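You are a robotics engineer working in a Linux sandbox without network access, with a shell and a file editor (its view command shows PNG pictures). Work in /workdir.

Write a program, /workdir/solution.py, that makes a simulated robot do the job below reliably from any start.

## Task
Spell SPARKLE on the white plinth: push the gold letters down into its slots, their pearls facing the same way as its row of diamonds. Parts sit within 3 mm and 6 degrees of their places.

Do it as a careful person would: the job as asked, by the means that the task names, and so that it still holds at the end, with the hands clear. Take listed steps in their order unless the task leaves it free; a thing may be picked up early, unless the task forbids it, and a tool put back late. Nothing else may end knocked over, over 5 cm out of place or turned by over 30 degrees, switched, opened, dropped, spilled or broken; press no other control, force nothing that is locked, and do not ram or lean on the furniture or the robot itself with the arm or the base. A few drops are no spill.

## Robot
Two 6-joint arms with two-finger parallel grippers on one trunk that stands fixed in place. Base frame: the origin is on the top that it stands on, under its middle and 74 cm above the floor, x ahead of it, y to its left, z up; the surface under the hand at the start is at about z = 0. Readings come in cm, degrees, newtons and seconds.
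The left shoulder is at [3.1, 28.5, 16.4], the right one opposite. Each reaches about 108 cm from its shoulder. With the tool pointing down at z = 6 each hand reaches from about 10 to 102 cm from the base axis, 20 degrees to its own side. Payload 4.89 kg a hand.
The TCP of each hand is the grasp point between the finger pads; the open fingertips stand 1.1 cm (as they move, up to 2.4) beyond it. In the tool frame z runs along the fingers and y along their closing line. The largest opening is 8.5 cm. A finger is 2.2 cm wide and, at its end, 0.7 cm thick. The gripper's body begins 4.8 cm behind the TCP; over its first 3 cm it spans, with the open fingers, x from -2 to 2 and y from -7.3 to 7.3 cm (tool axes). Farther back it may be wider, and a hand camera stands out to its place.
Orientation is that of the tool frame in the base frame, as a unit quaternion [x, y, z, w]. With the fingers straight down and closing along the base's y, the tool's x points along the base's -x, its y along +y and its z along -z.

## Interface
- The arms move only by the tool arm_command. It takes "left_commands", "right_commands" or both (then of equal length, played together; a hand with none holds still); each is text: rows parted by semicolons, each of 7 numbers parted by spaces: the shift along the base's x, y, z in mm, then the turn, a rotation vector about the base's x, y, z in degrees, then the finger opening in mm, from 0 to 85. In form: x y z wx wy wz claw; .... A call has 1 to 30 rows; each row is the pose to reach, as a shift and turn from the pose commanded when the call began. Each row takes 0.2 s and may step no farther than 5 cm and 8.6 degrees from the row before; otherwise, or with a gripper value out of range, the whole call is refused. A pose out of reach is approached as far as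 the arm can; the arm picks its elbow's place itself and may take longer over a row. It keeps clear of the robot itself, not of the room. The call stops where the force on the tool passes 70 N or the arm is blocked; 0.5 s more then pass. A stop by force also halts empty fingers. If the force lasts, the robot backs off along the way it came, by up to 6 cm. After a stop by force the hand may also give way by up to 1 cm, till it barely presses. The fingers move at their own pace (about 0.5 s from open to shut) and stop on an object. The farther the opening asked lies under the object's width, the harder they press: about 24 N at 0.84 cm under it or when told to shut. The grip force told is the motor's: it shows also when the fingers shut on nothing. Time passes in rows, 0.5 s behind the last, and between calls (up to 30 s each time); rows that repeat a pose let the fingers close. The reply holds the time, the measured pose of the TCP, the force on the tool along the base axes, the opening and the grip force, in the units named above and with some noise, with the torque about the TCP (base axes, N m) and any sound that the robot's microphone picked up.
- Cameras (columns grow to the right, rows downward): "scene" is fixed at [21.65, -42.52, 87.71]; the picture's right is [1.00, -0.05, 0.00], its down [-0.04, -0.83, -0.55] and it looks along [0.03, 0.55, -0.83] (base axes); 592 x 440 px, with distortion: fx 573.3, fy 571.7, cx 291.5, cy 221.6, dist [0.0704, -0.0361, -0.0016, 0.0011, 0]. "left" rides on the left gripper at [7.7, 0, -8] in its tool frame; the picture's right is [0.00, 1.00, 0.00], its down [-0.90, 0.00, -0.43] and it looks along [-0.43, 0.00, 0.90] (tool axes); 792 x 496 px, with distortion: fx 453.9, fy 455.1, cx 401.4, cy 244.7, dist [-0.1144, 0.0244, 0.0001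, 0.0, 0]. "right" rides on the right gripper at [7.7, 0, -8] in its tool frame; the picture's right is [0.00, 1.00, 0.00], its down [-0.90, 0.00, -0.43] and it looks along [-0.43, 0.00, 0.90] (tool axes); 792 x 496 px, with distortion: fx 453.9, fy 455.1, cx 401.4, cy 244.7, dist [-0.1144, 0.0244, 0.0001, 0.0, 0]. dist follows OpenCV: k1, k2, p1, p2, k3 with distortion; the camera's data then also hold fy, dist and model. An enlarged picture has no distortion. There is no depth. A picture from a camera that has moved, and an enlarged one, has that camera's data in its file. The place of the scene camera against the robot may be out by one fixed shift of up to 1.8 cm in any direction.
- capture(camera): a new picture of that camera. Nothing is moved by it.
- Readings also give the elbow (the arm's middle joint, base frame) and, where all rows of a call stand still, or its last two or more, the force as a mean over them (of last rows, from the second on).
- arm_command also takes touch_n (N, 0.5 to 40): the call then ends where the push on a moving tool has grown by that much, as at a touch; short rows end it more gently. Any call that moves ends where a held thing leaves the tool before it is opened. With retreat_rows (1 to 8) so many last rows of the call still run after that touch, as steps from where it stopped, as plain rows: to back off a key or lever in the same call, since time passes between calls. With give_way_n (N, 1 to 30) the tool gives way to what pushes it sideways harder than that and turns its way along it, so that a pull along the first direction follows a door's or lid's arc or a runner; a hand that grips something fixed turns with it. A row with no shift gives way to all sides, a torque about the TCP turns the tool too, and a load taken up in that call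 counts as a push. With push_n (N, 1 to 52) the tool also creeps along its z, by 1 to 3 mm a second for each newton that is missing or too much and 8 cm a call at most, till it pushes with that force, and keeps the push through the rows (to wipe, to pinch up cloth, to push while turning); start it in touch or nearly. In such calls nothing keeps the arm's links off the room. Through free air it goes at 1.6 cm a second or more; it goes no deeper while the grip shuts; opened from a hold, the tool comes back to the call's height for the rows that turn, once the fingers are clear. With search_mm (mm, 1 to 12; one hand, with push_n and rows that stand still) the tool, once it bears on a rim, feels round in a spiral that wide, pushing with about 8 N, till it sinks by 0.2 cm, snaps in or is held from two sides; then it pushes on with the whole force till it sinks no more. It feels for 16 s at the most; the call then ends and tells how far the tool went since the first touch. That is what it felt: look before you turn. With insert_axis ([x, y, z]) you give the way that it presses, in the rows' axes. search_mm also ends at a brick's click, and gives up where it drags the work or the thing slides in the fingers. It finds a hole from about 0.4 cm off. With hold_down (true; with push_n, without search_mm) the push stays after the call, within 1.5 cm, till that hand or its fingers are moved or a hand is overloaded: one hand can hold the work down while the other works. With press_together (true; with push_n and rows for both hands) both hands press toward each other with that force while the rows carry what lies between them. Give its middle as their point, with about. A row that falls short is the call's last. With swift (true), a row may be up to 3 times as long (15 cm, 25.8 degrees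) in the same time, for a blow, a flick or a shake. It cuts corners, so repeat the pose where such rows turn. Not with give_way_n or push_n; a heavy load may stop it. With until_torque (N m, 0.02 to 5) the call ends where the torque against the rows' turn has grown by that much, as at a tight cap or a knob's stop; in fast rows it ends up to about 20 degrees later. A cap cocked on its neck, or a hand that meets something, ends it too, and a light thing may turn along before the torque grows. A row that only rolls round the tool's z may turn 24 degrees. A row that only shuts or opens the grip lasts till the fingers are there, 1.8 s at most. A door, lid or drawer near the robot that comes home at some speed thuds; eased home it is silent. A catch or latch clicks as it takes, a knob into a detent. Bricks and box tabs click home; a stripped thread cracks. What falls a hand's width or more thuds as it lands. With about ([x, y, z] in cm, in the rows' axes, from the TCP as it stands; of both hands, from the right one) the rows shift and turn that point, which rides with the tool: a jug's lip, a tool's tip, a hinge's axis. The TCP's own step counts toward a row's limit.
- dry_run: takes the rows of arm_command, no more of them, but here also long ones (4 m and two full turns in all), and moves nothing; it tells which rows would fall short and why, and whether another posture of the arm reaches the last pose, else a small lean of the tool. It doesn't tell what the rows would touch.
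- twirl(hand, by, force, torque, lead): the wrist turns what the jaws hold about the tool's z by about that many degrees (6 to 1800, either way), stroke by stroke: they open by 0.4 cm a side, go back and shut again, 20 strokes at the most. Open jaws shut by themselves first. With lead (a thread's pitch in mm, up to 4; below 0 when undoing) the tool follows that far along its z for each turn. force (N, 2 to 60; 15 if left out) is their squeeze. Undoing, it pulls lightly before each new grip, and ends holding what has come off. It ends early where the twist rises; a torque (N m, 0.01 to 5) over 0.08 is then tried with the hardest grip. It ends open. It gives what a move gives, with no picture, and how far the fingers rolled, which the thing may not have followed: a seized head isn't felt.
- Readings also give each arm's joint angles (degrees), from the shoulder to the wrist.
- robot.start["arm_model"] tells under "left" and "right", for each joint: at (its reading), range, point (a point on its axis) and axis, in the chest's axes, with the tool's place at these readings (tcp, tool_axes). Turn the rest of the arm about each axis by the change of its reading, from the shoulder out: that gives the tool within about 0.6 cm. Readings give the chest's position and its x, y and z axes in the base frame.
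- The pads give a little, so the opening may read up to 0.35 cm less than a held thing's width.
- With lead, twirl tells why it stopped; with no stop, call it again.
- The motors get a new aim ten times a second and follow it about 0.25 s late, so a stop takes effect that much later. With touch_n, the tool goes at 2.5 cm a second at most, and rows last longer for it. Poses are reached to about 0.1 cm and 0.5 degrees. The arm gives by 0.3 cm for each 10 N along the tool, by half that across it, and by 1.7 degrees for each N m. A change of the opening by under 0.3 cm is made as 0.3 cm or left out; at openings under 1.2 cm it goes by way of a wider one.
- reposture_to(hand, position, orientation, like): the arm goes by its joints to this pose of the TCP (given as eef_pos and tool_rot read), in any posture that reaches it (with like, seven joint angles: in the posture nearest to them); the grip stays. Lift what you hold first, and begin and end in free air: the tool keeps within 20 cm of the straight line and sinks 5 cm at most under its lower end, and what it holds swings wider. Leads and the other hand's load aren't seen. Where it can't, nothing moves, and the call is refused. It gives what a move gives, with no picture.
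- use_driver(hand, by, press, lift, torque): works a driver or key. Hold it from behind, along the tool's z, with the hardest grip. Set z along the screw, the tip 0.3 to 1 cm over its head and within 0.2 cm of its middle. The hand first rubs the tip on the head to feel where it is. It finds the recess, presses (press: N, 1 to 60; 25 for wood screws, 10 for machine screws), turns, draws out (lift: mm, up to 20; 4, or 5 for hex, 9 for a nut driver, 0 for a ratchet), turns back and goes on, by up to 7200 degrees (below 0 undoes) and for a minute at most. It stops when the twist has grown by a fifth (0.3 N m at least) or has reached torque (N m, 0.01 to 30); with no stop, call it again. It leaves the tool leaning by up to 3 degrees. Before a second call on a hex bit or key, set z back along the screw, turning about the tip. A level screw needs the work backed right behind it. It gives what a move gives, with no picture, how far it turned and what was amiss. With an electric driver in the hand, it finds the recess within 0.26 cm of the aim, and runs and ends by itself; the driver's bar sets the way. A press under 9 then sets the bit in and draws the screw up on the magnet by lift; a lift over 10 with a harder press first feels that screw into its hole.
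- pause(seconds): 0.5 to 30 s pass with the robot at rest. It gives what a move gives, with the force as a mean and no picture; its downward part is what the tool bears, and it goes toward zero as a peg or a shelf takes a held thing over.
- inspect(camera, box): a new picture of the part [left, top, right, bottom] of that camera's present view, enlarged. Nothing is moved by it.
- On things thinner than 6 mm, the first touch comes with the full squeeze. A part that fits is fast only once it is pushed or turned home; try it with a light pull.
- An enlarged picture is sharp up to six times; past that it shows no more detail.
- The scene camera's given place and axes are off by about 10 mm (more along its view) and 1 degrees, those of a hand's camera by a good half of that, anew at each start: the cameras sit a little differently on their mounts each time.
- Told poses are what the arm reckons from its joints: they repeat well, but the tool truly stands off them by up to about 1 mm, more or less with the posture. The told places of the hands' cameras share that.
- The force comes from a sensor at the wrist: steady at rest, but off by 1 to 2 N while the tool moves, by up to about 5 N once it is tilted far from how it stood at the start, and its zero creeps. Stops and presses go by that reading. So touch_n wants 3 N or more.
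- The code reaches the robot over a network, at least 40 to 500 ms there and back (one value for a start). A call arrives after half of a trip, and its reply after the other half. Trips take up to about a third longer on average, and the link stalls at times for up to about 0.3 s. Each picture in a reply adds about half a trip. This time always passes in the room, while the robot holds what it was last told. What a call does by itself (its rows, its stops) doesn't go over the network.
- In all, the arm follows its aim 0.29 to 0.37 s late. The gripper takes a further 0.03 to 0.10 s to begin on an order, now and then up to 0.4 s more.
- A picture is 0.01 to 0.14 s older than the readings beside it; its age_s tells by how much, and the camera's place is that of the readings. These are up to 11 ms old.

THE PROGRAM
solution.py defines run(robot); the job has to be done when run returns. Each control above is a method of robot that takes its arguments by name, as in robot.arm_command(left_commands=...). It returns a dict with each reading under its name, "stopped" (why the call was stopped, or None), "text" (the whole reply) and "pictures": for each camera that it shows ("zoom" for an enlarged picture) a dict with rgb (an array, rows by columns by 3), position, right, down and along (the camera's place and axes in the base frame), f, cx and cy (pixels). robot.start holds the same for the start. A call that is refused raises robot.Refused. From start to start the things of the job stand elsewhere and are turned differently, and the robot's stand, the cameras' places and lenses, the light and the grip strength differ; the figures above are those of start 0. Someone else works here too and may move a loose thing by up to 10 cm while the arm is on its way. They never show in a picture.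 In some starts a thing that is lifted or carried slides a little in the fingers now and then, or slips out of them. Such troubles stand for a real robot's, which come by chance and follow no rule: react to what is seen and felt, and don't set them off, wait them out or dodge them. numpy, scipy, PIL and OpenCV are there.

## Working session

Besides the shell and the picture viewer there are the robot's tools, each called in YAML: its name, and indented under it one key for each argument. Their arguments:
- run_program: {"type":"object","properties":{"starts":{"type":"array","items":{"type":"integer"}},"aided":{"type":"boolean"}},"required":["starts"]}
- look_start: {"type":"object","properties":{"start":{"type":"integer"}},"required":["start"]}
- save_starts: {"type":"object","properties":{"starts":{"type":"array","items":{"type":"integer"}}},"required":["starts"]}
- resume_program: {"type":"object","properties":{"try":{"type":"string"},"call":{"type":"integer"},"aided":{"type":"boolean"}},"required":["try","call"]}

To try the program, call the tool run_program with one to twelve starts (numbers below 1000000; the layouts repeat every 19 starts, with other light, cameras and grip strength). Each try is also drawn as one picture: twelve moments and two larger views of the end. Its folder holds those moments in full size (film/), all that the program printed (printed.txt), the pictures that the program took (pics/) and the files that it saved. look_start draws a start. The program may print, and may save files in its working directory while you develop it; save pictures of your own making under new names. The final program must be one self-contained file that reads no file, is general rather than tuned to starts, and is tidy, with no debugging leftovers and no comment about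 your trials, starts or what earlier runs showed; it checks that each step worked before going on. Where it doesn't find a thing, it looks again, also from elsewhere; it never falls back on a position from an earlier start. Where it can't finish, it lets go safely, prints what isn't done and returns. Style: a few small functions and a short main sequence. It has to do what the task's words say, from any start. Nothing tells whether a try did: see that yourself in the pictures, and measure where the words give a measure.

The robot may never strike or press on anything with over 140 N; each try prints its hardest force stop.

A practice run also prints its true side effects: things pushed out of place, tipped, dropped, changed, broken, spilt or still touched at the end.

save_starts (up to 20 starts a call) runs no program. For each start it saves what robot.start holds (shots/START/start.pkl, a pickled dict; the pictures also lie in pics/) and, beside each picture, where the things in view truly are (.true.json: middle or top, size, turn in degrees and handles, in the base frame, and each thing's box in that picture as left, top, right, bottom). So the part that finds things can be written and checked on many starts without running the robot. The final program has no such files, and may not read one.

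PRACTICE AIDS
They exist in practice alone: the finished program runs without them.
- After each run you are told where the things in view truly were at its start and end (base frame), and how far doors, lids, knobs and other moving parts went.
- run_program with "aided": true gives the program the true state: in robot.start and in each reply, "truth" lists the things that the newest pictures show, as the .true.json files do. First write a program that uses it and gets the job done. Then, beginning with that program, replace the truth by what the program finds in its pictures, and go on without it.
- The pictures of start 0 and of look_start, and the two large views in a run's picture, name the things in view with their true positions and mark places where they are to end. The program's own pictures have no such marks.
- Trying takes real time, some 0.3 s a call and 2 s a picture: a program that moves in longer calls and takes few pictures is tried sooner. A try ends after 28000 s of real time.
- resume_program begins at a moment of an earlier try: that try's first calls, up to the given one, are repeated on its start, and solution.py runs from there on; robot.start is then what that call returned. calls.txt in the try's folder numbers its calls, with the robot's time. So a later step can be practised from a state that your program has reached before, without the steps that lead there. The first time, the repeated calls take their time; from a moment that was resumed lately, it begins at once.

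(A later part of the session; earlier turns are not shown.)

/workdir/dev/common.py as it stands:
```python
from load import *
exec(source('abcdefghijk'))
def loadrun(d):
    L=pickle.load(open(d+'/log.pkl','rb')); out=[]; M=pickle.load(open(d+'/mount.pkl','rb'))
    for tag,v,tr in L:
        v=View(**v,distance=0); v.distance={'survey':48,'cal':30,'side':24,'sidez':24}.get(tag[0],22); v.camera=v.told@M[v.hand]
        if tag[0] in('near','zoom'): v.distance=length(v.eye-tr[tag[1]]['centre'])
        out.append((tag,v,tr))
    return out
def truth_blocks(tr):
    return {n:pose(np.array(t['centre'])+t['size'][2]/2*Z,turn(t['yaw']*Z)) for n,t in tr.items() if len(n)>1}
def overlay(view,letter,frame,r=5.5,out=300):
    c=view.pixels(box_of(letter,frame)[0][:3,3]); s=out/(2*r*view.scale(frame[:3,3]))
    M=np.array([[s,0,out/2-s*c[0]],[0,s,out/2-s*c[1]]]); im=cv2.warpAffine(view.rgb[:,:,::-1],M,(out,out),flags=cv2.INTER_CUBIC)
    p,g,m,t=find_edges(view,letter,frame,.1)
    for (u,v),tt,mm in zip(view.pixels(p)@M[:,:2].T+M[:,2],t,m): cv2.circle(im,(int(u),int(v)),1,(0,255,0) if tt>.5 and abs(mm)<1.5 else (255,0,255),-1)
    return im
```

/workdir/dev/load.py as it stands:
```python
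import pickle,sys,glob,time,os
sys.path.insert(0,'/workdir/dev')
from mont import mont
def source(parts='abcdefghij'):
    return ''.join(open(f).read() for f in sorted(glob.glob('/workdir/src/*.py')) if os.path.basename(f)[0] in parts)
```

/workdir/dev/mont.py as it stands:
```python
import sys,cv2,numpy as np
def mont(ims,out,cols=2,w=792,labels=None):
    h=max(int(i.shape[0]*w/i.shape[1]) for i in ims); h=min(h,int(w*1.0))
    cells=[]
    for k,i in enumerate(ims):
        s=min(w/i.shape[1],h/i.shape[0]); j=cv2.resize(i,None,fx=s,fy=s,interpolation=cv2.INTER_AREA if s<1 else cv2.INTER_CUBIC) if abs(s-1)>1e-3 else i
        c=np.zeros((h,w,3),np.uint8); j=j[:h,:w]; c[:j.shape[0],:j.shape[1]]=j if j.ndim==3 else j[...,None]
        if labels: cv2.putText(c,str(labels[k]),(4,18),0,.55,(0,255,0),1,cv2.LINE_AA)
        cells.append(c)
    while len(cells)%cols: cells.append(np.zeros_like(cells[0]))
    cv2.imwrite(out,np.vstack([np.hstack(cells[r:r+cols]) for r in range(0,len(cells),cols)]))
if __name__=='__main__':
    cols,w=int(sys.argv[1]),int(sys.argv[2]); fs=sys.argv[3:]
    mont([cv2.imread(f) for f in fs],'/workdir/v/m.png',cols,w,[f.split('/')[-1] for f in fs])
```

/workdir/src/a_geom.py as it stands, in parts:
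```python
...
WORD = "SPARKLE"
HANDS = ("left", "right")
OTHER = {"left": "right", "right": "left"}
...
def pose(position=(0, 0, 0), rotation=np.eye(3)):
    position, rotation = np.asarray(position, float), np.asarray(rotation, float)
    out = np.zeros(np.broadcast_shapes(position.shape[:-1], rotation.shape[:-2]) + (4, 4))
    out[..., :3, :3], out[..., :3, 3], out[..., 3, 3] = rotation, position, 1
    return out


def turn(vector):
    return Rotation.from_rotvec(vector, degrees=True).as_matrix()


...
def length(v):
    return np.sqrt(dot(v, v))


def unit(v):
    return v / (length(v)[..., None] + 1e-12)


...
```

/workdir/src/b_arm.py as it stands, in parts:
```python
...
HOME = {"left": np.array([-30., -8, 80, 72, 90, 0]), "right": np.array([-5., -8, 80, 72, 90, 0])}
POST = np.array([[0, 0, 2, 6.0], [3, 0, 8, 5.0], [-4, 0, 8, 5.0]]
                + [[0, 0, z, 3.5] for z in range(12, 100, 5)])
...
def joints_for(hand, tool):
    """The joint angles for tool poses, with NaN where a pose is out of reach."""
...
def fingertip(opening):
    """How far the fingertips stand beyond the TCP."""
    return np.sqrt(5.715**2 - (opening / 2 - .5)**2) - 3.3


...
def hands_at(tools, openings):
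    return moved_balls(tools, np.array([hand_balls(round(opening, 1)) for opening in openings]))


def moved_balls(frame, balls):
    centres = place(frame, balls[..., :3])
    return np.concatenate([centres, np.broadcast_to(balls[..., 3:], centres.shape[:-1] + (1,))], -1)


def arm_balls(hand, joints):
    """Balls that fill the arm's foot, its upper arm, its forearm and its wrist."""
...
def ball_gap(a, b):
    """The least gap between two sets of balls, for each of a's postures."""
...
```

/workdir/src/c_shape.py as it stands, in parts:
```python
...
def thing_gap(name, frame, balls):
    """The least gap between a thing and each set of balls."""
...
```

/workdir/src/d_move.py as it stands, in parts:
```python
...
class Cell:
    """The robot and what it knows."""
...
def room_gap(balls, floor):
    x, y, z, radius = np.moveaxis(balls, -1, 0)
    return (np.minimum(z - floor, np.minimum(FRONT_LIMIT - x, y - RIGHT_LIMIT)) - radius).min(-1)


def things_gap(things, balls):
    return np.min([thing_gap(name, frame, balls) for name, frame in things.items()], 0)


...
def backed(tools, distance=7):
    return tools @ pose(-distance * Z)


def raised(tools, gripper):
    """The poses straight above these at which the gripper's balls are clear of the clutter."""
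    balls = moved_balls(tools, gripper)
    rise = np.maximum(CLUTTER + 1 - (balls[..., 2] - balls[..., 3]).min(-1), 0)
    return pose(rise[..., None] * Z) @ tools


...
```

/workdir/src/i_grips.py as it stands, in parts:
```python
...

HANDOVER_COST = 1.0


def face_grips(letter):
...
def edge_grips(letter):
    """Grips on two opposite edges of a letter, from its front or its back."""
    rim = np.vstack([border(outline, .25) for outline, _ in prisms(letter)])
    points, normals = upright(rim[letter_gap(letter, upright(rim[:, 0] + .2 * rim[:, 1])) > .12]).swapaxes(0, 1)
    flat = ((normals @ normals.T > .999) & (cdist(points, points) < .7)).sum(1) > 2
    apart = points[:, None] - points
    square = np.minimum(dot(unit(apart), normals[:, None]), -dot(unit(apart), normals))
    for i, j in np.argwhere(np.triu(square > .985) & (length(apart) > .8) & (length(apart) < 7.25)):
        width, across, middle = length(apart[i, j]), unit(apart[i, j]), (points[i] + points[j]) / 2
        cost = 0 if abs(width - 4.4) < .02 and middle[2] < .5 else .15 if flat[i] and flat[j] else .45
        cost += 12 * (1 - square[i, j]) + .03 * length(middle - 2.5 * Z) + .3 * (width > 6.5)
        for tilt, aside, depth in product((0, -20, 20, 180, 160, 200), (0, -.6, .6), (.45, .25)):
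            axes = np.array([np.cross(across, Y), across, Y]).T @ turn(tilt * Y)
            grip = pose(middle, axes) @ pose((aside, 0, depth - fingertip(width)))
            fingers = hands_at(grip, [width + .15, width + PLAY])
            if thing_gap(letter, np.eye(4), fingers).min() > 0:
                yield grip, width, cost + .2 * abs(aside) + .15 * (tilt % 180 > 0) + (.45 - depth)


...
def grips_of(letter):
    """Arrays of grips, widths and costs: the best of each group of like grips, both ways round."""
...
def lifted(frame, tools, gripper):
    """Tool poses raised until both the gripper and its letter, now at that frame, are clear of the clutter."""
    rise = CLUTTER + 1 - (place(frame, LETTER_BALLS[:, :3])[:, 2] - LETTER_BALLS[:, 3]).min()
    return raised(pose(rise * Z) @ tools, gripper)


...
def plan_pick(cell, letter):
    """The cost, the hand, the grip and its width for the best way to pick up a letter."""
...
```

```bash
cd /workdir/dev && cat > t_why.py <<'E'
exec(open('/workdir/dev/common.py').read())
def why(cell,letter):
  frame=cell.things[letter]; grips,widths,c=grips_of(letter)
  for hand in HANDS:
    tools=frame@grips; wide,shut=hands_at(np.eye(4),widths+PLAY),hands_at(np.eye(4),widths)
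    ok=(tools[:,2,2]<-.3)&(room_gap(moved_balls(tools,shut),0)>.12); n0=ok.sum()
    ok&=things_gap(cell.things,moved_balls(tools,wide))>.1; n1=ok.sum()
    j=joints_for(hand,tools); ok&=np.isfinite(j[:,0]); print(letter,hand,'table',n0,'things',n1,'ik',ok.sum())
    R=[]
    for k in np.flatnonzero(ok):
        foot,upper,fore,end=arm_balls(hand,j[k]); g=moved_balls(tools[k],wide[k]); front,links=np.vstack([end,g]),np.vstack([upper,fore,end])
        o=arm_balls(OTHER[hand],HOME[hand])[0]
        gaps=[room_gap(links,8)-.5,ball_gap(np.vstack([links,g]),POST)-1,ball_gap(np.vstack([links,g]),o[:4])-1,ball_gap(g,foot)-2,ball_gap(end,foot)-2,ball_gap(front,upper)-2,ball_gap(g[-5:],fore[3:])-1]
        R.append((min(gaps),np.round(gaps,1),j[k].round(),tools[k,:3,2].round(2),widths[k].round(1),c[k].round(2),np.isfinite(joints_for(hand,np.array([backed(tools[k]),raised(backed(tools[k]),wide[k]),lifted(frame,tools[k],shut[k])]))[:,0])))
    for r in sorted(R,key=lambda r:-r[0])[:6]: print('   ',*r[1:])
if __name__=='__main__':
  poses=pickle.load(open('/workdir/v/poses.pkl','rb'))
  for s,l in (('12','E'),('2','K')):
    d='/workdir/runs/007_start'+s
    st=pickle.load(open('/workdir/shots/%s/start.pkl'%s,'rb'))
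    cell=Cell(None,st); cell.things=truth_blocks(loadrun(d)[-1][2])|{n:f for dd,n,f in poses if dd==d}
    print(cell.things[l].round(2)); why(cell,l)
E
python3 t_why.py; python3 - <<'E'
import pickle
st=pickle.load(open('/workdir/shots/2/start.pkl','rb')); print(st['arm_model']['left'])
E
```

```text
[[-8.000e-02  3.000e-02 -1.000e+00  1.758e+01]
 [ 1.000e+00  2.000e-02 -8.000e-02  5.525e+01]
 [ 1.000e-02 -1.000e+00 -3.000e-02  6.900e-01]
 [ 0.000e+00  0.000e+00  0.000e+00  1.000e+00]]
E left table 58 things 56 ik 2
    [ 6.7 15.7 60.3 -0.7  0.5  0.7  8.6] [-106.  -29.  160.  111.   92.  168.] [ 0.06 -0.32 -0.94] 7.2 0.94 [ True  True  True]
    [ 6.7 15.7 60.3 -4.   0.5  0.7  8.6] [-106.  -29.  160.  111.   92.  -12.] [ 0.06 -0.32 -0.94] 7.2 0.94 [ True  True  True]
E right table 58 things 56 ik 6
    [ 3.9 -7.8 -3.3 77.6 64.4 25.9  9.3] [ 75.  72.  31. 123.  85. 162.] [ 0.    0.36 -0.93] 7.2 0.92 [ True  True  True]
    [ 3.9 -7.8 -3.3 74.6 64.4 25.9  9.3] [ 75.  72.  31. 123.  85. -18.] [ 0.    0.36 -0.93] 7.2 0.92 [ True  True  True]
    [ 3.8 -8.1 -3.6 78.1 64.9 25.8  9.3] [ 76.  73.  28. 122.  85. 162.] [ 0.    0.36 -0.93] 7.2 0.94 [ True  True  True]
    [ 3.8 -8.1 -3.6 75.1 64.9 25.8  9.3] [ 76.  73.  28. 122.  85. -18.] [ 0.    0.36 -0.93] 7.2 0.94 [ True  True  True]
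    [ 4.1 -8.8 -3.  76.9 63.7 25.9  9.3] [ 75.  70.  35. 125.  85. 161.] [ 0.    0.36 -0.93] 7.2 0.94 [ True  True  True]
    [ 4.1 -8.8 -3.  73.9 63.7 25.9  9.3] [ 75.  70.  35. 125.  85. -19.] [ 0.    0.36 -0.93] 7.2 0.94 [ True  True  True]
[[ 8.600e-01 -1.000e-02 -5.200e-01  1.741e+01]
 [ 5.200e-01 -5.000e-02  8.600e-01  4.761e+01]
 [-3.000e-02 -1.000e+00 -4.000e-02  8.300e-01]
 [ 0.000e+00  0.000e+00  0.000e+00  1.000e+00]]
K left table 60 things 44 ik 0
K right table 60 things 44 ik 12
    [ 4.9 -4.9 -0.  71.2 58.8 25.8 10.3] [ 69.  59.  53. 122.  75. 130.] [-0.18  0.25 -0.95] 2.0 0.71 [ True  True  True]
    [ 4.9 -4.9 -0.  69.  58.8 25.8 10.3] [ 69.  59.  53. 122.  75. -50.] [-0.18  0.25 -0.95] 2.0 0.71 [ True  True  True]
    [ 4.7 -5.9 -1.4 72.9 60.5 25.8 10.3] [ 70.  62.  47. 119.  75. 131.] [-0.18  0.25 -0.95] 4.4 0.53 [ True  True  True]
    [ 4.7 -5.9 -1.4 70.6 60.5 25.8 10.3] [ 70.  62.  47. 119.  75. -49.] [-0.18  0.25 -0.95] 4.4 0.53 [ True  True  True]
    [ 4.7 -5.9 -1.5 73.  60.5 25.8 10.3] [ 70.  62.  47. 119.  75. 131.] [-0.18  0.25 -0.95] 4.4 0.33 [ True  True  True]
    [ 4.7 -5.9 -1.5 70.6 60.5 25.8 10.3] [ 70.  62.  47. 119.  75. -49.] [-0.18  0.25 -0.95] 4.4 0.33 [ True  True  True]
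{'at': [-3.98, 10.57, 0.0, 91.26, 101.74, 90.09, -3.85], 'range': [[-170.0, 170.0], [-95.0, 112.0], [0.0, 0.0], [2.0, 164.0], [-66.0, 273.0], [-170.0, 170.0], [-175.0, 175.0]], 'point': [[6.0, 42.0, 0.0], [6.96, 28.23, 0.0], [6.96, 28.23, 0.0], [13.82, 41.84, 41.78], [52.1, 44.51, 33.75], [52.98, 31.84, 33.75], [62.94, 32.55, 23.73]], 'axis': [[0.0, 0.0, -1.0], [-0.0695, 0.9976, 0.0], [0.0, 0.0, 0.0], [-0.0695, 0.9976, 0.0], [0.0695, -0.9976, 0.0], [0.9976, 0.0695, -0.0015], [0.0016, -0.0015, 1.0]], 'slides': [False, False, False, False, False, False, False], 'tcp': [62.92, 32.57, 9.53], 'tool_axes': [[-1.0, -0.0023, 0.0016], [-0.0023, 1.0, 0.0015], [-0.0016, 0.0015, -1.0]]}
```

look_start:
  start: 2

```text
t: 0.0
left_eef_pos: [62.92, 32.58, 25.93]
left_tool_rot: [-0.001, 1.0, 0.001, -0.001]
left_contact_force: [0.0, 0.0, 0.0]
left_torque: [0.0, 0.0, 0.0]
left_opening: 8.51
left_grasp_force: 0.0
left_joint angles: [-4.0, 10.6, 0.0, 91.3, 101.7, 90.1, -3.9]
left_elbow: [13.82, 41.79, 58.18]
right_eef_pos: [58.46, -25.51, 31.68]
right_tool_rot: [0.0, 1.0, 0.0, 0.0]
right_contact_force: [0.0, 0.0, 0.0]
right_torque: [0.0, 0.0, 0.0]
right_opening: 8.51
right_grasp_force: 0.1
right_joint angles: [3.3, 5.7, 0.0, 88.4, 94.1, 90.0, 3.3]
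right_elbow: [10.21, -41.1, 58.71]
chest position: [0.01, -0.0, 16.39]
chest axes: [[1.0, 0.0, 0.0], [0.0, 1.0, 0.0], [0.0, 0.0, 1.0]]
pictures: runs/008_start2/pics/000_scene.png, runs/008_start2/pics/000_right.png, runs/008_start2/pics/000_left.png
```

```bash
cd /workdir && python3 dev/mont.py 3 620 shots/{2,12,15,11,17,9}/pics/000_scene.png; python3 - <<'E'
import json,numpy as np
for s in range(19):
    T={}
    for k in (s,s+19):
        import glob
        for f in glob.glob(f'/workdir/shots/{k}/pics/*.true.json'):
            for t in json.load(open(f))['things']: T[t['name'] if 'stand' not in t['name'] else 'stand%d'%(t['centre'][1]>15)]=t
    out=[]
    for n,t in T.items():
        if n.startswith('gold'):
            c=t['centre']; d=min(np.hypot(c[0]-6,c[1]-42),np.hypot(c[0]-6,c[1]+42)); p=np.hypot(c[0],c[1])
            if d<19 or p<17: out.append((n[5],c,t['yaw'],t['tilt'],round(d,1),round(p,1)))
    print(s,*out)
E
```

```text
0 ('a', [22.0, 50.8, 4.4], -90.0, 0, np.float64(18.3), np.float64(55.4)) ('r', [11.9, -8.6, 0.6], 86.0, 92, np.float64(33.9), np.float64(14.7))
1 ('a', [22.5, 49.3, 4.4], -90.0, 0, np.float64(18.0), np.float64(54.2))
2 ('k', [16.2, 49.5, 0.6], 32.0, 92, np.float64(12.7), np.float64(52.1))
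3
4
5
6
7 ('a', [19.7, 50.3, 0.7], -132.0, 90, np.float64(16.0), np.float64(54.0))
8
9
10
11 ('a', [17.4, 50.5, 0.6], 134.0, 92, np.float64(14.2), np.float64(53.4))
12 ('e', [15.1, 55.1, 0.6], 94.0, 92, np.float64(16.0), np.float64(57.1))
13
14 ('a', [21.5, 44.2, 0.7], 149.0, 90, np.float64(15.7), np.float64(49.2))
15 ('a', [18.1, 37.9, 0.7], -27.0, 90, np.float64(12.8), np.float64(42.0)) ('t', [22.5, 47.1, 4.4], -90.0, 0, np.float64(17.3), np.float64(52.2))
16
17 ('l', [13.5, -9.7, 0.6], 89.0, 92, np.float64(33.2), np.float64(16.6))
18
```

View /workdir/v/m.png

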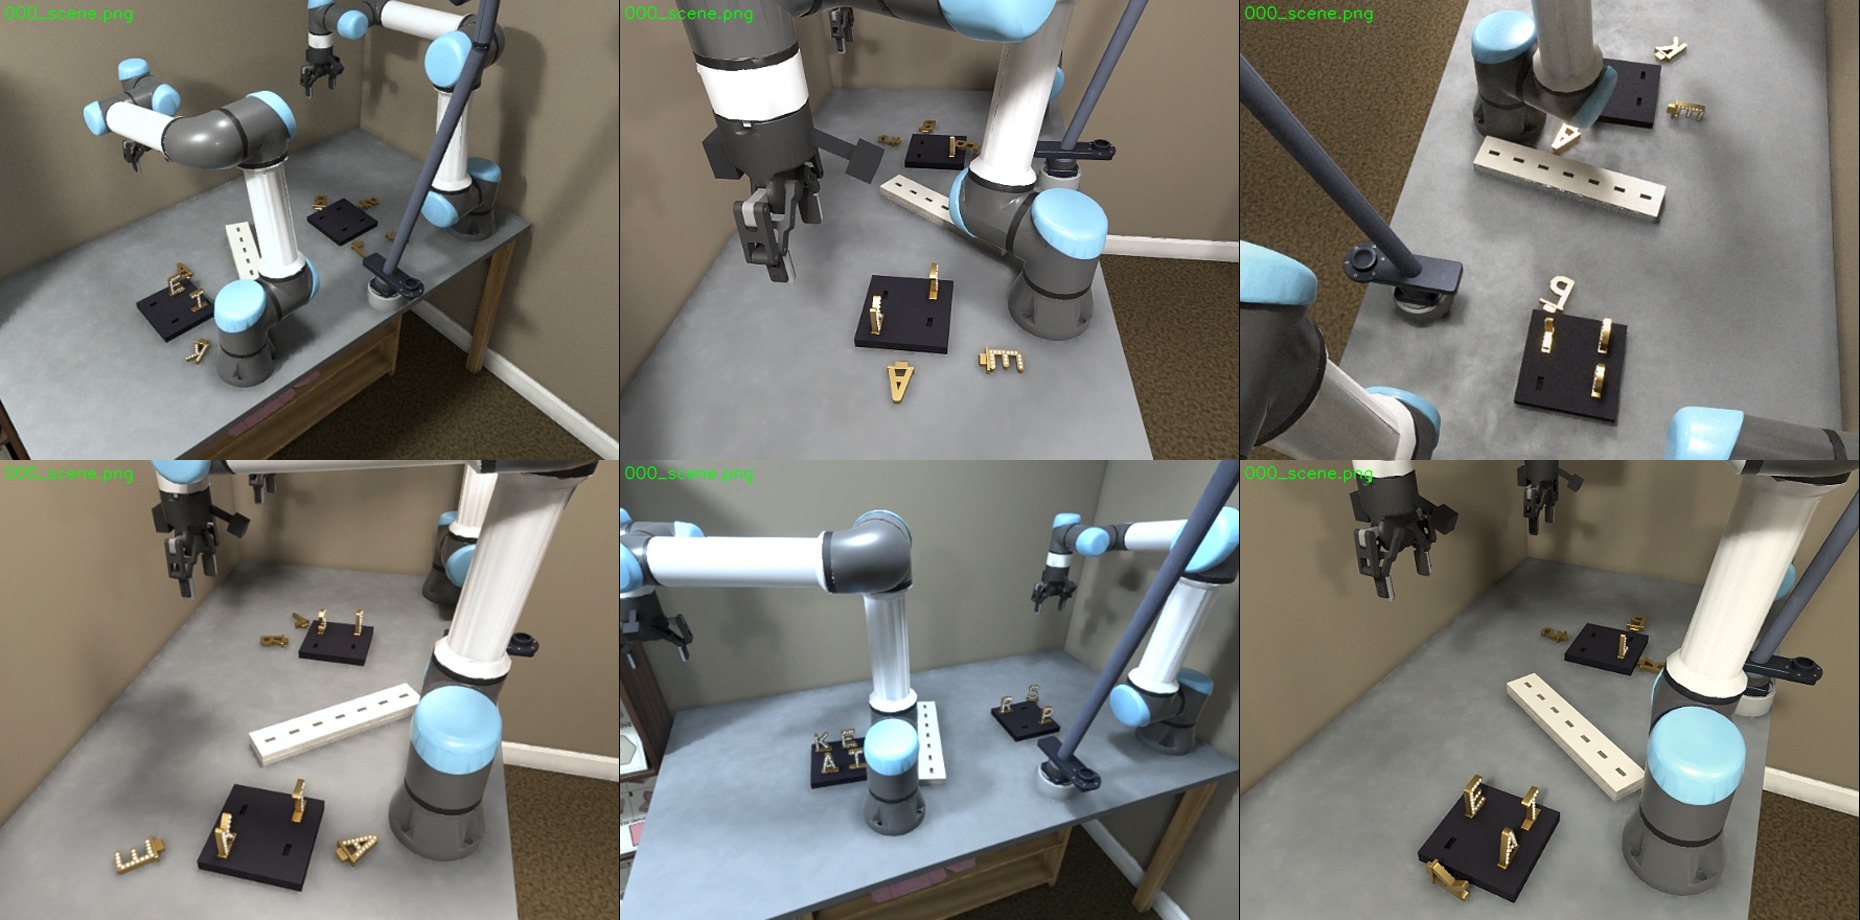

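```bash
cd /workdir && cat > dev/edit.py <<'E'
def edit(f,*pairs):
    f='/workdir/src/'+f; s=open(f).read()
    for a,b in pairs:
        assert s.count(a)>=1,(f,a); s=s.replace(a,b)
    open(f,'w').write(s)
def between(f,a,b,new):
    f='/workdir/src/'+f; s=open(f).read(); i=s.index(a); j=s.index(b,i) if b else len(s)
    open(f,'w').write(s[:i]+new+s[j:])
E
cd dev && python3 - <<'E'
from edit import *
between('i_grips.py','    for i, j in np.argwhere','@cache','''    for i, j in np.argwhere((square > .985) & (length(apart) > .8) & (length(apart) < 7.25)):
        width, across, middle = length(apart[i, j]), unit(apart[i, j]), (points[i] + points[j]) / 2
        cost = 0 if abs(width - 4.4) < .02 and middle[2] < .5 else .15 if flat[i] and flat[j] else .45
        cost += 12 * (1 - square[i, j]) + .03 * length(middle - 2.5 * Z) + .3 * (width > 6.5)
        for side, depth, (lean, aside, extra) in product((Y, -Y), (.45, .25), LEANS):
            corner = pose(middle, np.array([np.cross(across, side), across, side]).T) @ pose((aside, 0, depth), turn(-lean * Y))
            grip = corner @ pose((-1.1, 0, -fingertip(width)))
            if thing_gap(letter, np.eye(4), hands_at(grip, [width + .15, width + PLAY])).min() > 0:
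                yield grip, width, cost + extra + .45 - depth


''')
edit('i_grips.py',('HANDOVER_COST = 1.0\n','''HANDOVER_COST = 1.0
LEANS = [(0, 1.1, 0), (0, .5, .12), (20, .7, .2), (35, .3, .3), (50, 0, .45)]  # lean, place of the pads' corner, cost
'''))
E
cat > t_all.py <<'E'
exec(open('/workdir/dev/t_why.py').read().split("if __name__")[0])
import json
def layout(s):
    T={}
    for f in glob.glob(f'/workdir/shots/{s}/pics/*.true.json')+glob.glob(f'/workdir/shots/{s+19}/pics/*.true.json'):
        for t in json.load(open(f))['things']:
            T[t['name'][5].upper() if t['name'].startswith('gold') else 'plinth' if 'plinth' in t['name'] else 'stand %d'%(t['centre'][1]>15)]=t
    th=truth_blocks(T)
    for n,t in T.items():
        if len(n)>1: continue
        R=turn(t['yaw']*Z); c=np.array(t['centre'])
        if t['tilt']<5: pass
        elif c[2]<.65: R=R@turn(-92*X); c[2]=.62
        elif c[2]<.75: R=R@turn(90*X)
        else: continue
        th[n]=pose(c,R)@pose(-2.4*Z)
    return th
if __name__=='__main__':
  for l in WORD: g,w,c=grips_of(l); print(l,len(g),end=' ')
  print()
  for s in map(int,sys.argv[1:]):
    st=pickle.load(open('/workdir/shots/%s/start.pkl'%s,'rb')); cell=Cell(None,st); cell.things=layout(s); print(s,end=': ')
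    for l in WORD:
        if l not in cell.things: print(l,'?',end='  '); continue
        cost,h,g,w=plan_pick(cell,l); print(l,'%.1f'%cost,h and h[0],'' if not h else '%.1f/%.0f'%(w,np.degrees(np.arccos(-(cell.things[l]@g)[2,2]))),end='  ')
        if not h: print(); why(cell,l)
    print(flush=True)
E
(python3 t_all.py 0 1 2 3 4 5 6 7 8 9 > ../v/a.txt &  python3 t_all.py 10 11 12 13 14 15 16 17 18 > ../v/b.txt; wait); cat ../v/a.txt ../v/b.txt
```

```text
S 1028 P 1096 A 770 R 1014 K 832 L 838 E 972 
0: S 0.4 r 1.2/0  P 0.5 l 1.2/0  A 1.0 l 1.3/45  R 2.3 r 3.8/33  K 0.5 l 1.2/15  L 0.5 r 1.2/0  E ?  
1: S 0.4 r 1.2/0  P ?  A 2.2 l 4.4/55  R 1.5 r 4.4/nan  K 1.4 l 4.4/0  L 0.5 l 1.2/0  E 1.6 l 4.4/20  
2: S 1.4 l 4.4/0  P 1.4 l 4.4/0  A 1.3 l 4.4/0  R 2.0 r 3.8/0  K 2.9 l 7.2/35  L 1.5 r 4.4/0  E 0.4 l 1.2/0  
3: S 1.4 r 4.4/0  P 1.4 r 4.4/0  A 1.3 r 4.4/0  R 1.4 l 4.4/0  K 0.5 l 1.2/15  L 0.5 l 1.2/0  E 0.6 l 1.2/0  
4: S ?  P 0.4 l 1.2/0  A 0.5 l 1.2/15  R 1.5 r 4.4/2  K 0.4 l 1.2/0  L 1.9 l 2.6/0  E ?  
5: S 0.4 r 1.2/0  P 0.5 l 1.2/0  A 2.3 l 2.0/0  R 0.4 r 1.2/0  K 1.5 l 4.4/0  L 1.8 l 4.4/0  E ?  
6: S 0.4 r 1.2/0  P 1.4 l 4.4/2  A 0.6 l 1.2/15  R ?  K 0.4 l 1.2/0  L 0.5 r 1.2/0  E 0.5 l 1.2/15  
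7: S 0.4 r 1.2/0  P 1.4 r 4.4/0  A 5.4 l 7.2/35  R 1.4 l 4.4/0  K 1.4 l 4.4/2  L 0.5 r 1.2/0  E 0.4 l 1.2/0  
8: S 1.4 r 4.4/0  P 1.7 r 4.4/22  A 0.7 l 1.2/0  R 1.4 r 4.4/2  K 1.6 l 4.4/2  L 0.5 r 1.2/0  E 0.4 l 1.2/0  
9: S 1.5 l 4.4/0  P 1.4 l 4.4/0  A 0.7 l 1.2/0  R 1.5 r 4.4/0  K ?  L 0.5 r 1.2/0  E 0.4 l 1.2/0  
S 1028 P 1096 A 770 R 1014 K 832 L 838 E 972 
10: S 1.5 r 4.4/0  P ?  A 0.4 l 1.2/0  R 1.4 r 4.4/0  K 1.4 l 4.4/2  L 0.5 r 1.2/0  E 1.4 l 4.4/0  
11: S 0.4 r 1.2/0  P 0.4 r 1.2/0  A 1.7 l 4.4/33  R 1.4 r 4.4/0  K 0.5 l 1.2/0  L 1.5 r 4.4/0  E 1.4 l 4.4/2  
12: S 1.4 l 4.4/0  P ?  A 1.4 l 4.4/nan  R 1.4 r 4.4/0  K 0.4 l 1.2/0  L 0.5 r 1.2/0  E 1.9 l 4.4/33  
13: S 1.5 r 4.4/0  P 1.4 l 4.4/0  A 1.3 l 4.4/2  R ?  K 0.4 l 1.2/0  L 0.5 r 1.2/0  E 0.4 l 1.2/0  
14: S 0.4 r 1.2/0  P ?  A inf None   
A left table 115 things 40 ik 0
A right table 115 things 40 ik 32
    [ 3.4 -3.9 -2.4 60.4 47.4 26.8  7.9] [ 74.  50.  82. 166.  99.  12.] [ 0.3   0.49 -0.82] 2.0 0.75 [ True  True  True]
    [ 3.4 -3.9 -2.4 61.6 47.4 26.8  7.9] [  74.   50.   82.  166.   99. -168.] [ 0.3   0.49 -0.82] 2.0 0.75 [ True  True  True]
    [ 3.2 -4.7 -2.1 61.6 48.7 26.7  7.9] [ 74.  52.  80. 165.  98.  12.] [ 0.3   0.49 -0.82] 4.4 0.56 [ True  True  True]
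    [ 3.2 -4.7 -2.1 62.8 48.7 26.7  7.9] [  74.   52.   80.  165.   98. -168.] [ 0.3   0.49 -0.82] 4.4 0.56 [ True  True  True]
    [ 3.  -4.8 -2.1 61.6 48.7 26.8  7.9] [ 74.  52.  80. 165.  98.  12.] [ 0.3   0.49 -0.82] 4.4 0.36 [ True  True  True]
    [ 3.  -4.8 -2.1 62.8 48.7 26.8  7.9] [  74.   52.   80.  165.   98. -168.] [ 0.3   0.49 -0.82] 4.4 0.36 [ True  True  True]
R 1.4 l 4.4/2  K 1.4 l 4.4/0  L 1.5 r 4.4/2  E 1.4 l 4.4/0  
15: S 1.3 r 1.2/30  P 1.9 l 4.4/0  A 5.6 l 7.2/35  R 0.4 r 1.2/0  K 1.4 l 4.4/0  L 0.5 r 1.2/0  E ?  
16: S 1.4 r 4.4/0  P ?  A 1.3 l 4.4/0  R 0.4 r 1.2/0  K 0.4 l 1.2/0  L 0.5 r 1.2/0  E 0.4 l 1.2/0  
17: S 0.4 r 1.2/0  P 0.5 r 1.2/15  A 3.8 l 1.2/30  R 0.4 r 1.2/0  K 0.5 l 1.2/0  L 1.6 l 4.4/2  E 0.5 l 1.2/15  
18: S 1.5 l 4.4/2  P 0.5 r 1.2/0  A 0.8 l 1.2/15  R 0.4 r 1.2/0  K 1.7 l 4.4/20  L 1.6 l 4.4/2  E 0.4 l 1.2/0  /workdir/dev/t_all.py:25: RuntimeWarning: invalid value encountered in arccos
  cost,h,g,w=plan_pick(cell,l); print(l,'%.1f'%cost,h and h[0],'' if not h else '%.1f/%.0f'%(w,np.degrees(np.arccos(-(cell.things[l]@g)[2,2]))),end='  ')
/workdir/dev/t_all.py:25: RuntimeWarning: invalid value encountered in arccos
  cost,h,g,w=plan_pick(cell,l); print(l,'%.1f'%cost,h and h[0],'' if not h else '%.1f/%.0f'%(w,np.degrees(np.arccos(-(cell.things[l]@g)[2,2]))),end='  ')
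```

```bash
cd /workdir && wc -l src/*.py && cat src/a_geom.py src/b_arm.py src/c_shape.py
```

```text
   82 src/a_geom.py
  108 src/b_arm.py
  127 src/c_shape.py
  192 src/d_move.py
  178 src/e_view.py
  100 src/f_fit.py
  168 src/g_find.py
  175 src/h_letters.py
  160 src/i_grips.py
  216 src/j_do.py
 1506 total
"""Spell SPARKLE on the plinth.

The hand cameras find the plinth, the stands and the letters. Each letter is picked up, passed
to the other hand if it needs a new grip, and lowered into its slot. Lengths are in cm, angles
in degrees and poses are 4 x 4 matrices. A letter's frame has x along its foot bar, y towards
its back and z up from the bar's underside; the plinth's frame is that of its middle letter.
"""
from dataclasses import dataclass, field
from functools import cache, cached_property
from itertools import product

import cv2
import numpy as np
from scipy import ndimage
from scipy.spatial.distance import cdist
from scipy.spatial.transform import Rotation

WORD = "SPARKLE"
HANDS = ("left", "right")
OTHER = {"left": "right", "right": "left"}
X, Y, Z = np.eye(3)


class Trouble(Exception):
    """A step did not work."""


class NoWay(Trouble):
    """A move was not begun, for want of a free way."""


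# ---------------------------------------------------------------- poses

def pose(position=(0, 0, 0), rotation=np.eye(3)):
    position, rotation = np.asarray(position, float), np.asarray(rotation, float)
    out = np.zeros(np.broadcast_shapes(position.shape[:-1], rotation.shape[:-2]) + (4, 4))
    out[..., :3, :3], out[..., :3, 3], out[..., 3, 3] = rotation, position, 1
    return out


def turn(vector):
    return Rotation.from_rotvec(vector, degrees=True).as_matrix()


def turn_between(a, b):
    return Rotation.from_matrix(b[..., :3, :3] @ a[:3, :3].T).as_rotvec(degrees=True)


def nudge(step):
    """The pose of a shift and a rotation vector."""
    return pose(step[:3], turn(step[3:6]))


def place(frame, points):
    return np.asarray(points) @ np.swapaxes(frame[..., :3, :3], -1, -2) + frame[..., None, :3, 3]


def dot(a, b):
    return (a * b).sum(-1)


def length(v):
    return np.sqrt(dot(v, v))


def unit(v):
    return v / (length(v)[..., None] + 1e-12)


def heading(frame):
    return np.degrees(np.arctan2(frame[1, 0], frame[0, 0]))


def mismatch(a, b):
    """The distance and the angle between two poses."""
    return length(a[:3, 3] - b[:3, 3]), length(turn_between(a, b))


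inverse = np.linalg.inv
ABOUT_FACE = np.diag([-1., -1, 1, 1])


# ---------------------------------------------------------------- the arms' shape and reach

SHOULDER = np.array([6, 42, 16.4])  # the left arm; the right one is its mirror image
UPPER_ARM, FOREARM, WRIST_ASIDE, WRIST_AHEAD, TOOL = 42.5, 39.2, 13.4, 10.0, 24.2
MIRROR = {"left": np.array([1, 1, 1]), "right": np.array([1, -1, 1])}
JOINT_LOW = np.array([-120, -90, 14, -60, 18, -170])
JOINT_HIGH = np.array([120, 100, 160, 265, 162, 170])
JOINT_COST = np.array([1.5, 1, 1, .6, .6, .3]) / 100
HOME = {"left": np.array([-30., -8, 80, 72, 90, 0]), "right": np.array([-5., -8, 80, 72, 90, 0])}
POST = np.array([[0, 0, 2, 6.0], [3, 0, 8, 5.0], [-4, 0, 8, 5.0]]
                + [[0, 0, z, 3.5] for z in range(12, 100, 5)])


def skeleton(hand, joints):
    """Shoulder, elbow, the two wrist points, the shoulder's axis and the tool pose."""
    pan, lift, bend, pitch, swing, roll = np.radians(joints).T[..., None]
    ahead, aside = X * np.cos(pan) - Y * np.sin(pan), X * np.sin(pan) + Y * np.cos(pan)

    def leaning(angle):
        return ahead * np.sin(angle) + Z * np.cos(angle)

    elbow = SHOULDER + UPPER_ARM * leaning(lift)
    wrist = elbow + FOREARM * leaning(lift + bend)
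    link = leaning(lift + bend - pitch + np.pi / 2)
    centre = wrist - WRIST_ASIDE * aside + WRIST_AHEAD * link
    z = -leaning(lift + bend - pitch) * np.sin(swing) - aside * np.cos(swing)
    x = np.cross(z, link) * np.sin(roll) - link * np.cos(roll)
    shoulder, elbow, wrist, centre, aside, x, z = (
        v * MIRROR[hand] for v in (SHOULDER + 0 * x, elbow, wrist, centre, aside, x, z))
    tool = pose(centre + TOOL * z, np.stack([x, np.cross(z, x), z], -1))
    return shoulder, elbow, wrist, centre, aside, tool


def joints_for(hand, tool):
    """The joint angles for tool poses, with NaN where a pose is out of reach."""
    x, z, tip = (tool[..., :3, k] * MIRROR[hand] for k in (0, 2, 3))
    centre = tip - TOOL * z - SHOULDER
    with np.errstate(invalid="ignore", divide="ignore"):
        radius = length(centre[..., :2])
        pan = -np.arctan2(centre[..., 1], centre[..., 0]) - np.arcsin(WRIST_ASIDE / radius)
        aside = X * np.sin(pan)[..., None] + Y * np.cos(pan)[..., None]
        ahead, link = np.cross(aside, Z), unit(np.cross(z, aside))
        wrist = centre - WRIST_AHEAD * link
        out, up = dot(wrist, ahead), wrist[..., 2]
        bend = np.arccos((out**2 + up**2 - UPPER_ARM**2 - FOREARM**2) / (2 * UPPER_ARM * FOREARM))
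        lift = np.arctan2(out, up) - np.arctan2(FOREARM * np.sin(bend), UPPER_ARM + FOREARM * np.cos(bend))
        pitch = (lift + bend + np.arctan2(link[..., 2], dot(link, ahead)) + 1.3) % (2 * np.pi) - 1.3
        roll = np.arctan2(dot(x, np.cross(z, link)), -dot(x, link))
        joints = np.degrees(np.stack([pan, lift, bend, pitch, np.arccos(-dot(z, aside)), roll], -1))
    allowed = ((joints > JOINT_LOW) & (joints < JOINT_HIGH)).all(-1) & (radius > WRIST_ASIDE + 2.5)
    return np.where(allowed[..., None], joints, np.nan)


def fingertip(opening):
    """How far the fingertips stand beyond the TCP."""
    return np.sqrt(5.715**2 - (opening / 2 - .5)**2) - 3.3


@cache
def hand_balls(opening):
    """Balls (x, y, z, radius) that fill the fingers and, the last five, the gripper's body and camera."""
    gap, tip = opening / 2, fingertip(opening)
    finger = [(x, gap + .35, tip - z, .37) for x in (-.75, 0, .75) for z in (.35, 1.05, 1.75, 2.5, 3.3)]
    finger += [(x, gap + .95, tip - z, .4) for x in (-.35, .35) for z in (1, 1.8, 2.6, 3.4)]
    finger += [(x, gap + y, tip - 4.8, 1) for x, y in ((-1, 1), (1, 1), (-.5, 2.4), (.5, 2.4))]
    finger += [(0, y, z, 1.4) for y, z in np.linspace((gap + 2.4, tip - 4.8), (6, -8.3), 4)[1:]]
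    finger += [(0, 2, -7.2, 2.4)]
    body = [(0, 0, -12, 4.4), (0, 0, -16, 4.4), (-4.5, 0, -10, 2.8), (8, 0, -9.7, 2.6), (5.3, 0, -11, 1.5)]
    return np.vstack([finger, np.array(finger) * [1, -1, 1, 1], body])


def hands_at(tools, openings):
    return moved_balls(tools, np.array([hand_balls(round(opening, 1)) for opening in openings]))


def moved_balls(frame, balls):
    centres = place(frame, balls[..., :3])
    return np.concatenate([centres, np.broadcast_to(balls[..., 3:], centres.shape[:-1] + (1,))], -1)


def arm_balls(hand, joints):
    """Balls that fill the arm's foot, its upper arm, its forearm and its wrist."""
    shoulder, elbow, wrist, centre, aside, tool = skeleton(hand, joints)
    along = tool[..., :3, 2]

    def chain(a, b, count, radius):
        centres = np.linspace(a, b, count, axis=-2)
        return np.concatenate([centres, np.full(centres.shape[:-1] + (1,), radius)], -1)

    foot = [chain(shoulder - 14 * Z, shoulder - 14 * Z, 1, 7.8), chain(shoulder - 8 * Z, shoulder + 2 * Z, 3, 6.4),
            chain(shoulder - 6 * aside, shoulder - 15 * aside, 3, 6.4)]
    upper = [chain(shoulder - 13.8 * aside + .12 * (elbow - shoulder), elbow - 13.8 * aside, 8, 5.6)]
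    fore = [chain(elbow - 2 * aside, elbow - 15 * aside, 3, 6.2), chain(elbow - .7 * aside, wrist, 9, 4.4)]
    bent = wrist - WRIST_ASIDE * aside
    end = [chain(wrist + aside, bent, 4, 4.5), chain(1.15 * bent - .15 * centre, centre, 3, 4.5),
           chain(centre - 2 * along, centre + 5 * along, 3, 4.5)]
    return [np.concatenate(part, -2) for part in (foot, upper, fore, end)]


def ball_gap(a, b):
    """The least gap between two sets of balls, for each of a's postures."""
    if b.ndim == 2:
        apart = cdist(a[..., :3].reshape(-1, 3), b[:, :3]).reshape(a.shape[:-1] + (-1,))
    else:
        apart = length(a[..., None, :3] - b[..., None, :, :3])
    return (apart - a[..., 3:] - b[..., None, :, 3]).min((-1, -2))


# ---------------------------------------------------------------- the shapes of the things

STROKE = .475  # half the width of a letter's strokes
BOWL = [(-1.4, 5.5), (.2, 5.5), (1.1, 5.1), (1.45, 4.25), (1.1, 3.37), (.2, 3), (-1.4, 3)]
STEM = [(-1.4, .55), (-1.4, 5.5)]
STROKES = {
    "S": [[(1.3, 4.7), (.75, 5.3), (0, 5.5), (-.75, 5.3), (-1.3, 4.6), (-1.1, 3.65), (0, 3.2), (1.1, 2.75),
           (1.3, 1.75), (.75, 1.1), (0, .9), (-.75, 1.1), (-1.3, 1.7)]],
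    "P": [STEM, BOWL],
    "A": [[(-1.5, .55), (-.17, 5.5), (.17, 5.5), (1.5, .55)], [(-1, 2.25), (1, 2.25)]],
    "R": [STEM, BOWL, [(-.1, 3), (1.35, .55)]],
    "K": [STEM, [(1.3, 5.5), (-1.1, 3)], [(-.45, 3.6), (1.35, .55)]],
    "L": [STEM, [(-1.4, .92), (1.45, .92)]],
    "E": [STEM, [(-1.4, 5.5), (1.45, 5.5)], [(-1.4, 3.2), (.9, 3.2)], [(-1.4, .92), (1.45, .92)]],
    "T": [[(0, .55), (0, 5.5)], [(-1.45, 5.5), (1.45, 5.5)]],
}
LETTER_BALLS = np.array([(x, 0, z, .9) for x in (-1.5, 0, 1.5) for z in np.linspace(-.5, 5.3, 5)])
SIZES = {"plinth": (36, 7, 2.8), "stand": (15.6, 16, 2)}  # their frames lie in the middle of the top
SLOTS = 5.0 * np.arange(-3, 4)
SLOT = (2.12, .92)


def rectangle(left, right, low, high):
    return np.array([(left, low), (right, low), (right, high), (left, high)], float)


def capsule(a, b, radius):
    angles = np.arctan2(b[1] - a[1], b[0] - a[0]) + np.radians(np.linspace(-90, 90, 6))
    cap = radius * np.c_[np.cos(angles), np.sin(angles)]
    return np.vstack([b + cap, a - cap])


def segments(letter):
    return [np.array(pair) for line in STROKES[letter] for pair in zip(line, line[1:])]


def prisms(letter):
    """A letter as convex outlines in (x, z), each with half its thickness."""
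    foot = [(rectangle(-2.2, 2.2, 0, .45), .7), (rectangle(-1, 1, -1.05, 0), .4), (rectangle(-.9, .9, -1.2, -1), .3)]
    return foot + [(capsule(a, b, STROKE), .5) for a, b in segments(letter)]


def upright(flat, y=0.):
    return np.insert(flat, 1, y, axis=-1)


def spaced(a, b, step):
    count = max(round(length(b - a) / step), 1)
    return a + (np.arange(count)[:, None] + .5) / count * (b - a)


def border(outline, step):
    """Points along an anticlockwise outline, each with the outward normal there."""
    sides = zip(outline, np.roll(outline, -1, 0))
    return np.array([(p, unit(b - a)[::-1] * [1, -1]) for a, b in sides for p in spaced(a, b, step)])


@cache
def letter_edges(letter):
    """Points on a letter's edges, each with the normals of the two faces that meet there."""
    edges = []
    for outline, half in prisms(letter):
        for side in (-1, 1):
            edges += [(upright(p, side * half), upright(n), side * Y) for p, n in border(outline, .25)]
        normals = border(outline, 99)[:, 1]
        for p, n, m in zip(outline, normals, np.roll(normals, 1, 0)):
            edges += [(upright(p, y * half), upright(n), upright(m)) for y in (-.6, -.2, .2, .6)]
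    return np.array(edges)


@cache
def letter_hulls(letter):
    """The corners of a letter's convex pieces, its ridges of pearls among them."""
    hulls = [np.vstack([upright(outline, -half), upright(outline, half)]) for outline, half in prisms(letter)]
    return hulls + [upright(np.vstack([capsule(a, b, .12)]), -.74) for a, b in segments(letter)]


@cache
def letter_core(letter):
    """Points along the middle of a letter's strokes and of its bar."""
    return upright(np.vstack([spaced(a, b, .9) for a, b in segments(letter) + [np.array([(-2.3, .2), (2.3, .2)])]]))


@cache
def letter_map(letter):
    """The distance from a letter's outline, on a half-millimetre grid that begins at (-6, -5)."""
    outside = np.ones((300, 240), np.uint8)
    for outline, _ in prisms(letter):
        cv2.fillConvexPoly(outside, np.round(20 * (outline + [6, 5])).astype(np.int32), 0)
    return cv2.distanceTransform(outside, cv2.DIST_L2, cv2.DIST_MASK_PRECISE) / 20


def letter_gap(letter, points):
    """How far points, given in a letter's frame, are from it."""
    flat = points[..., ::2] + [6, 5]
    within = np.clip(flat, 0, [11.9, 14.9])
    column, row = np.moveaxis((20 * within + .5).astype(int), -1, 0)
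    return np.hypot(letter_map(letter)[row, column] + length(flat - within), np.maximum(np.abs(points[..., 1]) - .7, 0))


@cache
def block_edges(kind):
    """Like letter_edges: the rim of a block's top, and the rims of the plinth's slots."""
    long, wide, _ = np.array(SIZES[kind]) / 2
    rims = [border(rectangle(-long, long, -wide, wide), 1)]
    if kind == "plinth":
        rims += [border(rectangle(x - SLOT[0] / 2, x + SLOT[0] / 2, -SLOT[1] / 2, SLOT[1] / 2)[::-1], .3) for x in SLOTS]
    return np.array([((*p, 0), (*n, 0), Z) for p, n in np.vstack(rims)])


def box_of(name, frame):
    """The middle and the half sizes of the box round a thing."""
    if name in STROKES:
        return frame @ pose(2.4 * Z), np.array([2.2, .7, 3.6])
    half = np.array(SIZES[name.split()[0]]) / 2
    return frame @ pose(-half[2] * Z), half


def thing_gap(name, frame, balls):
    """The least gap between a thing and each set of balls."""
    if name in STROKES:
        return (letter_gap(name, place(inverse(frame), balls[..., :3])) - balls[..., 3]).min(-1)
    centre, half = box_of(name, frame)
    outside = np.abs(place(inverse(centre), balls[..., :3])) - half
    return (length(np.maximum(outside, 0)) - balls[..., 3]).min(-1)
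```

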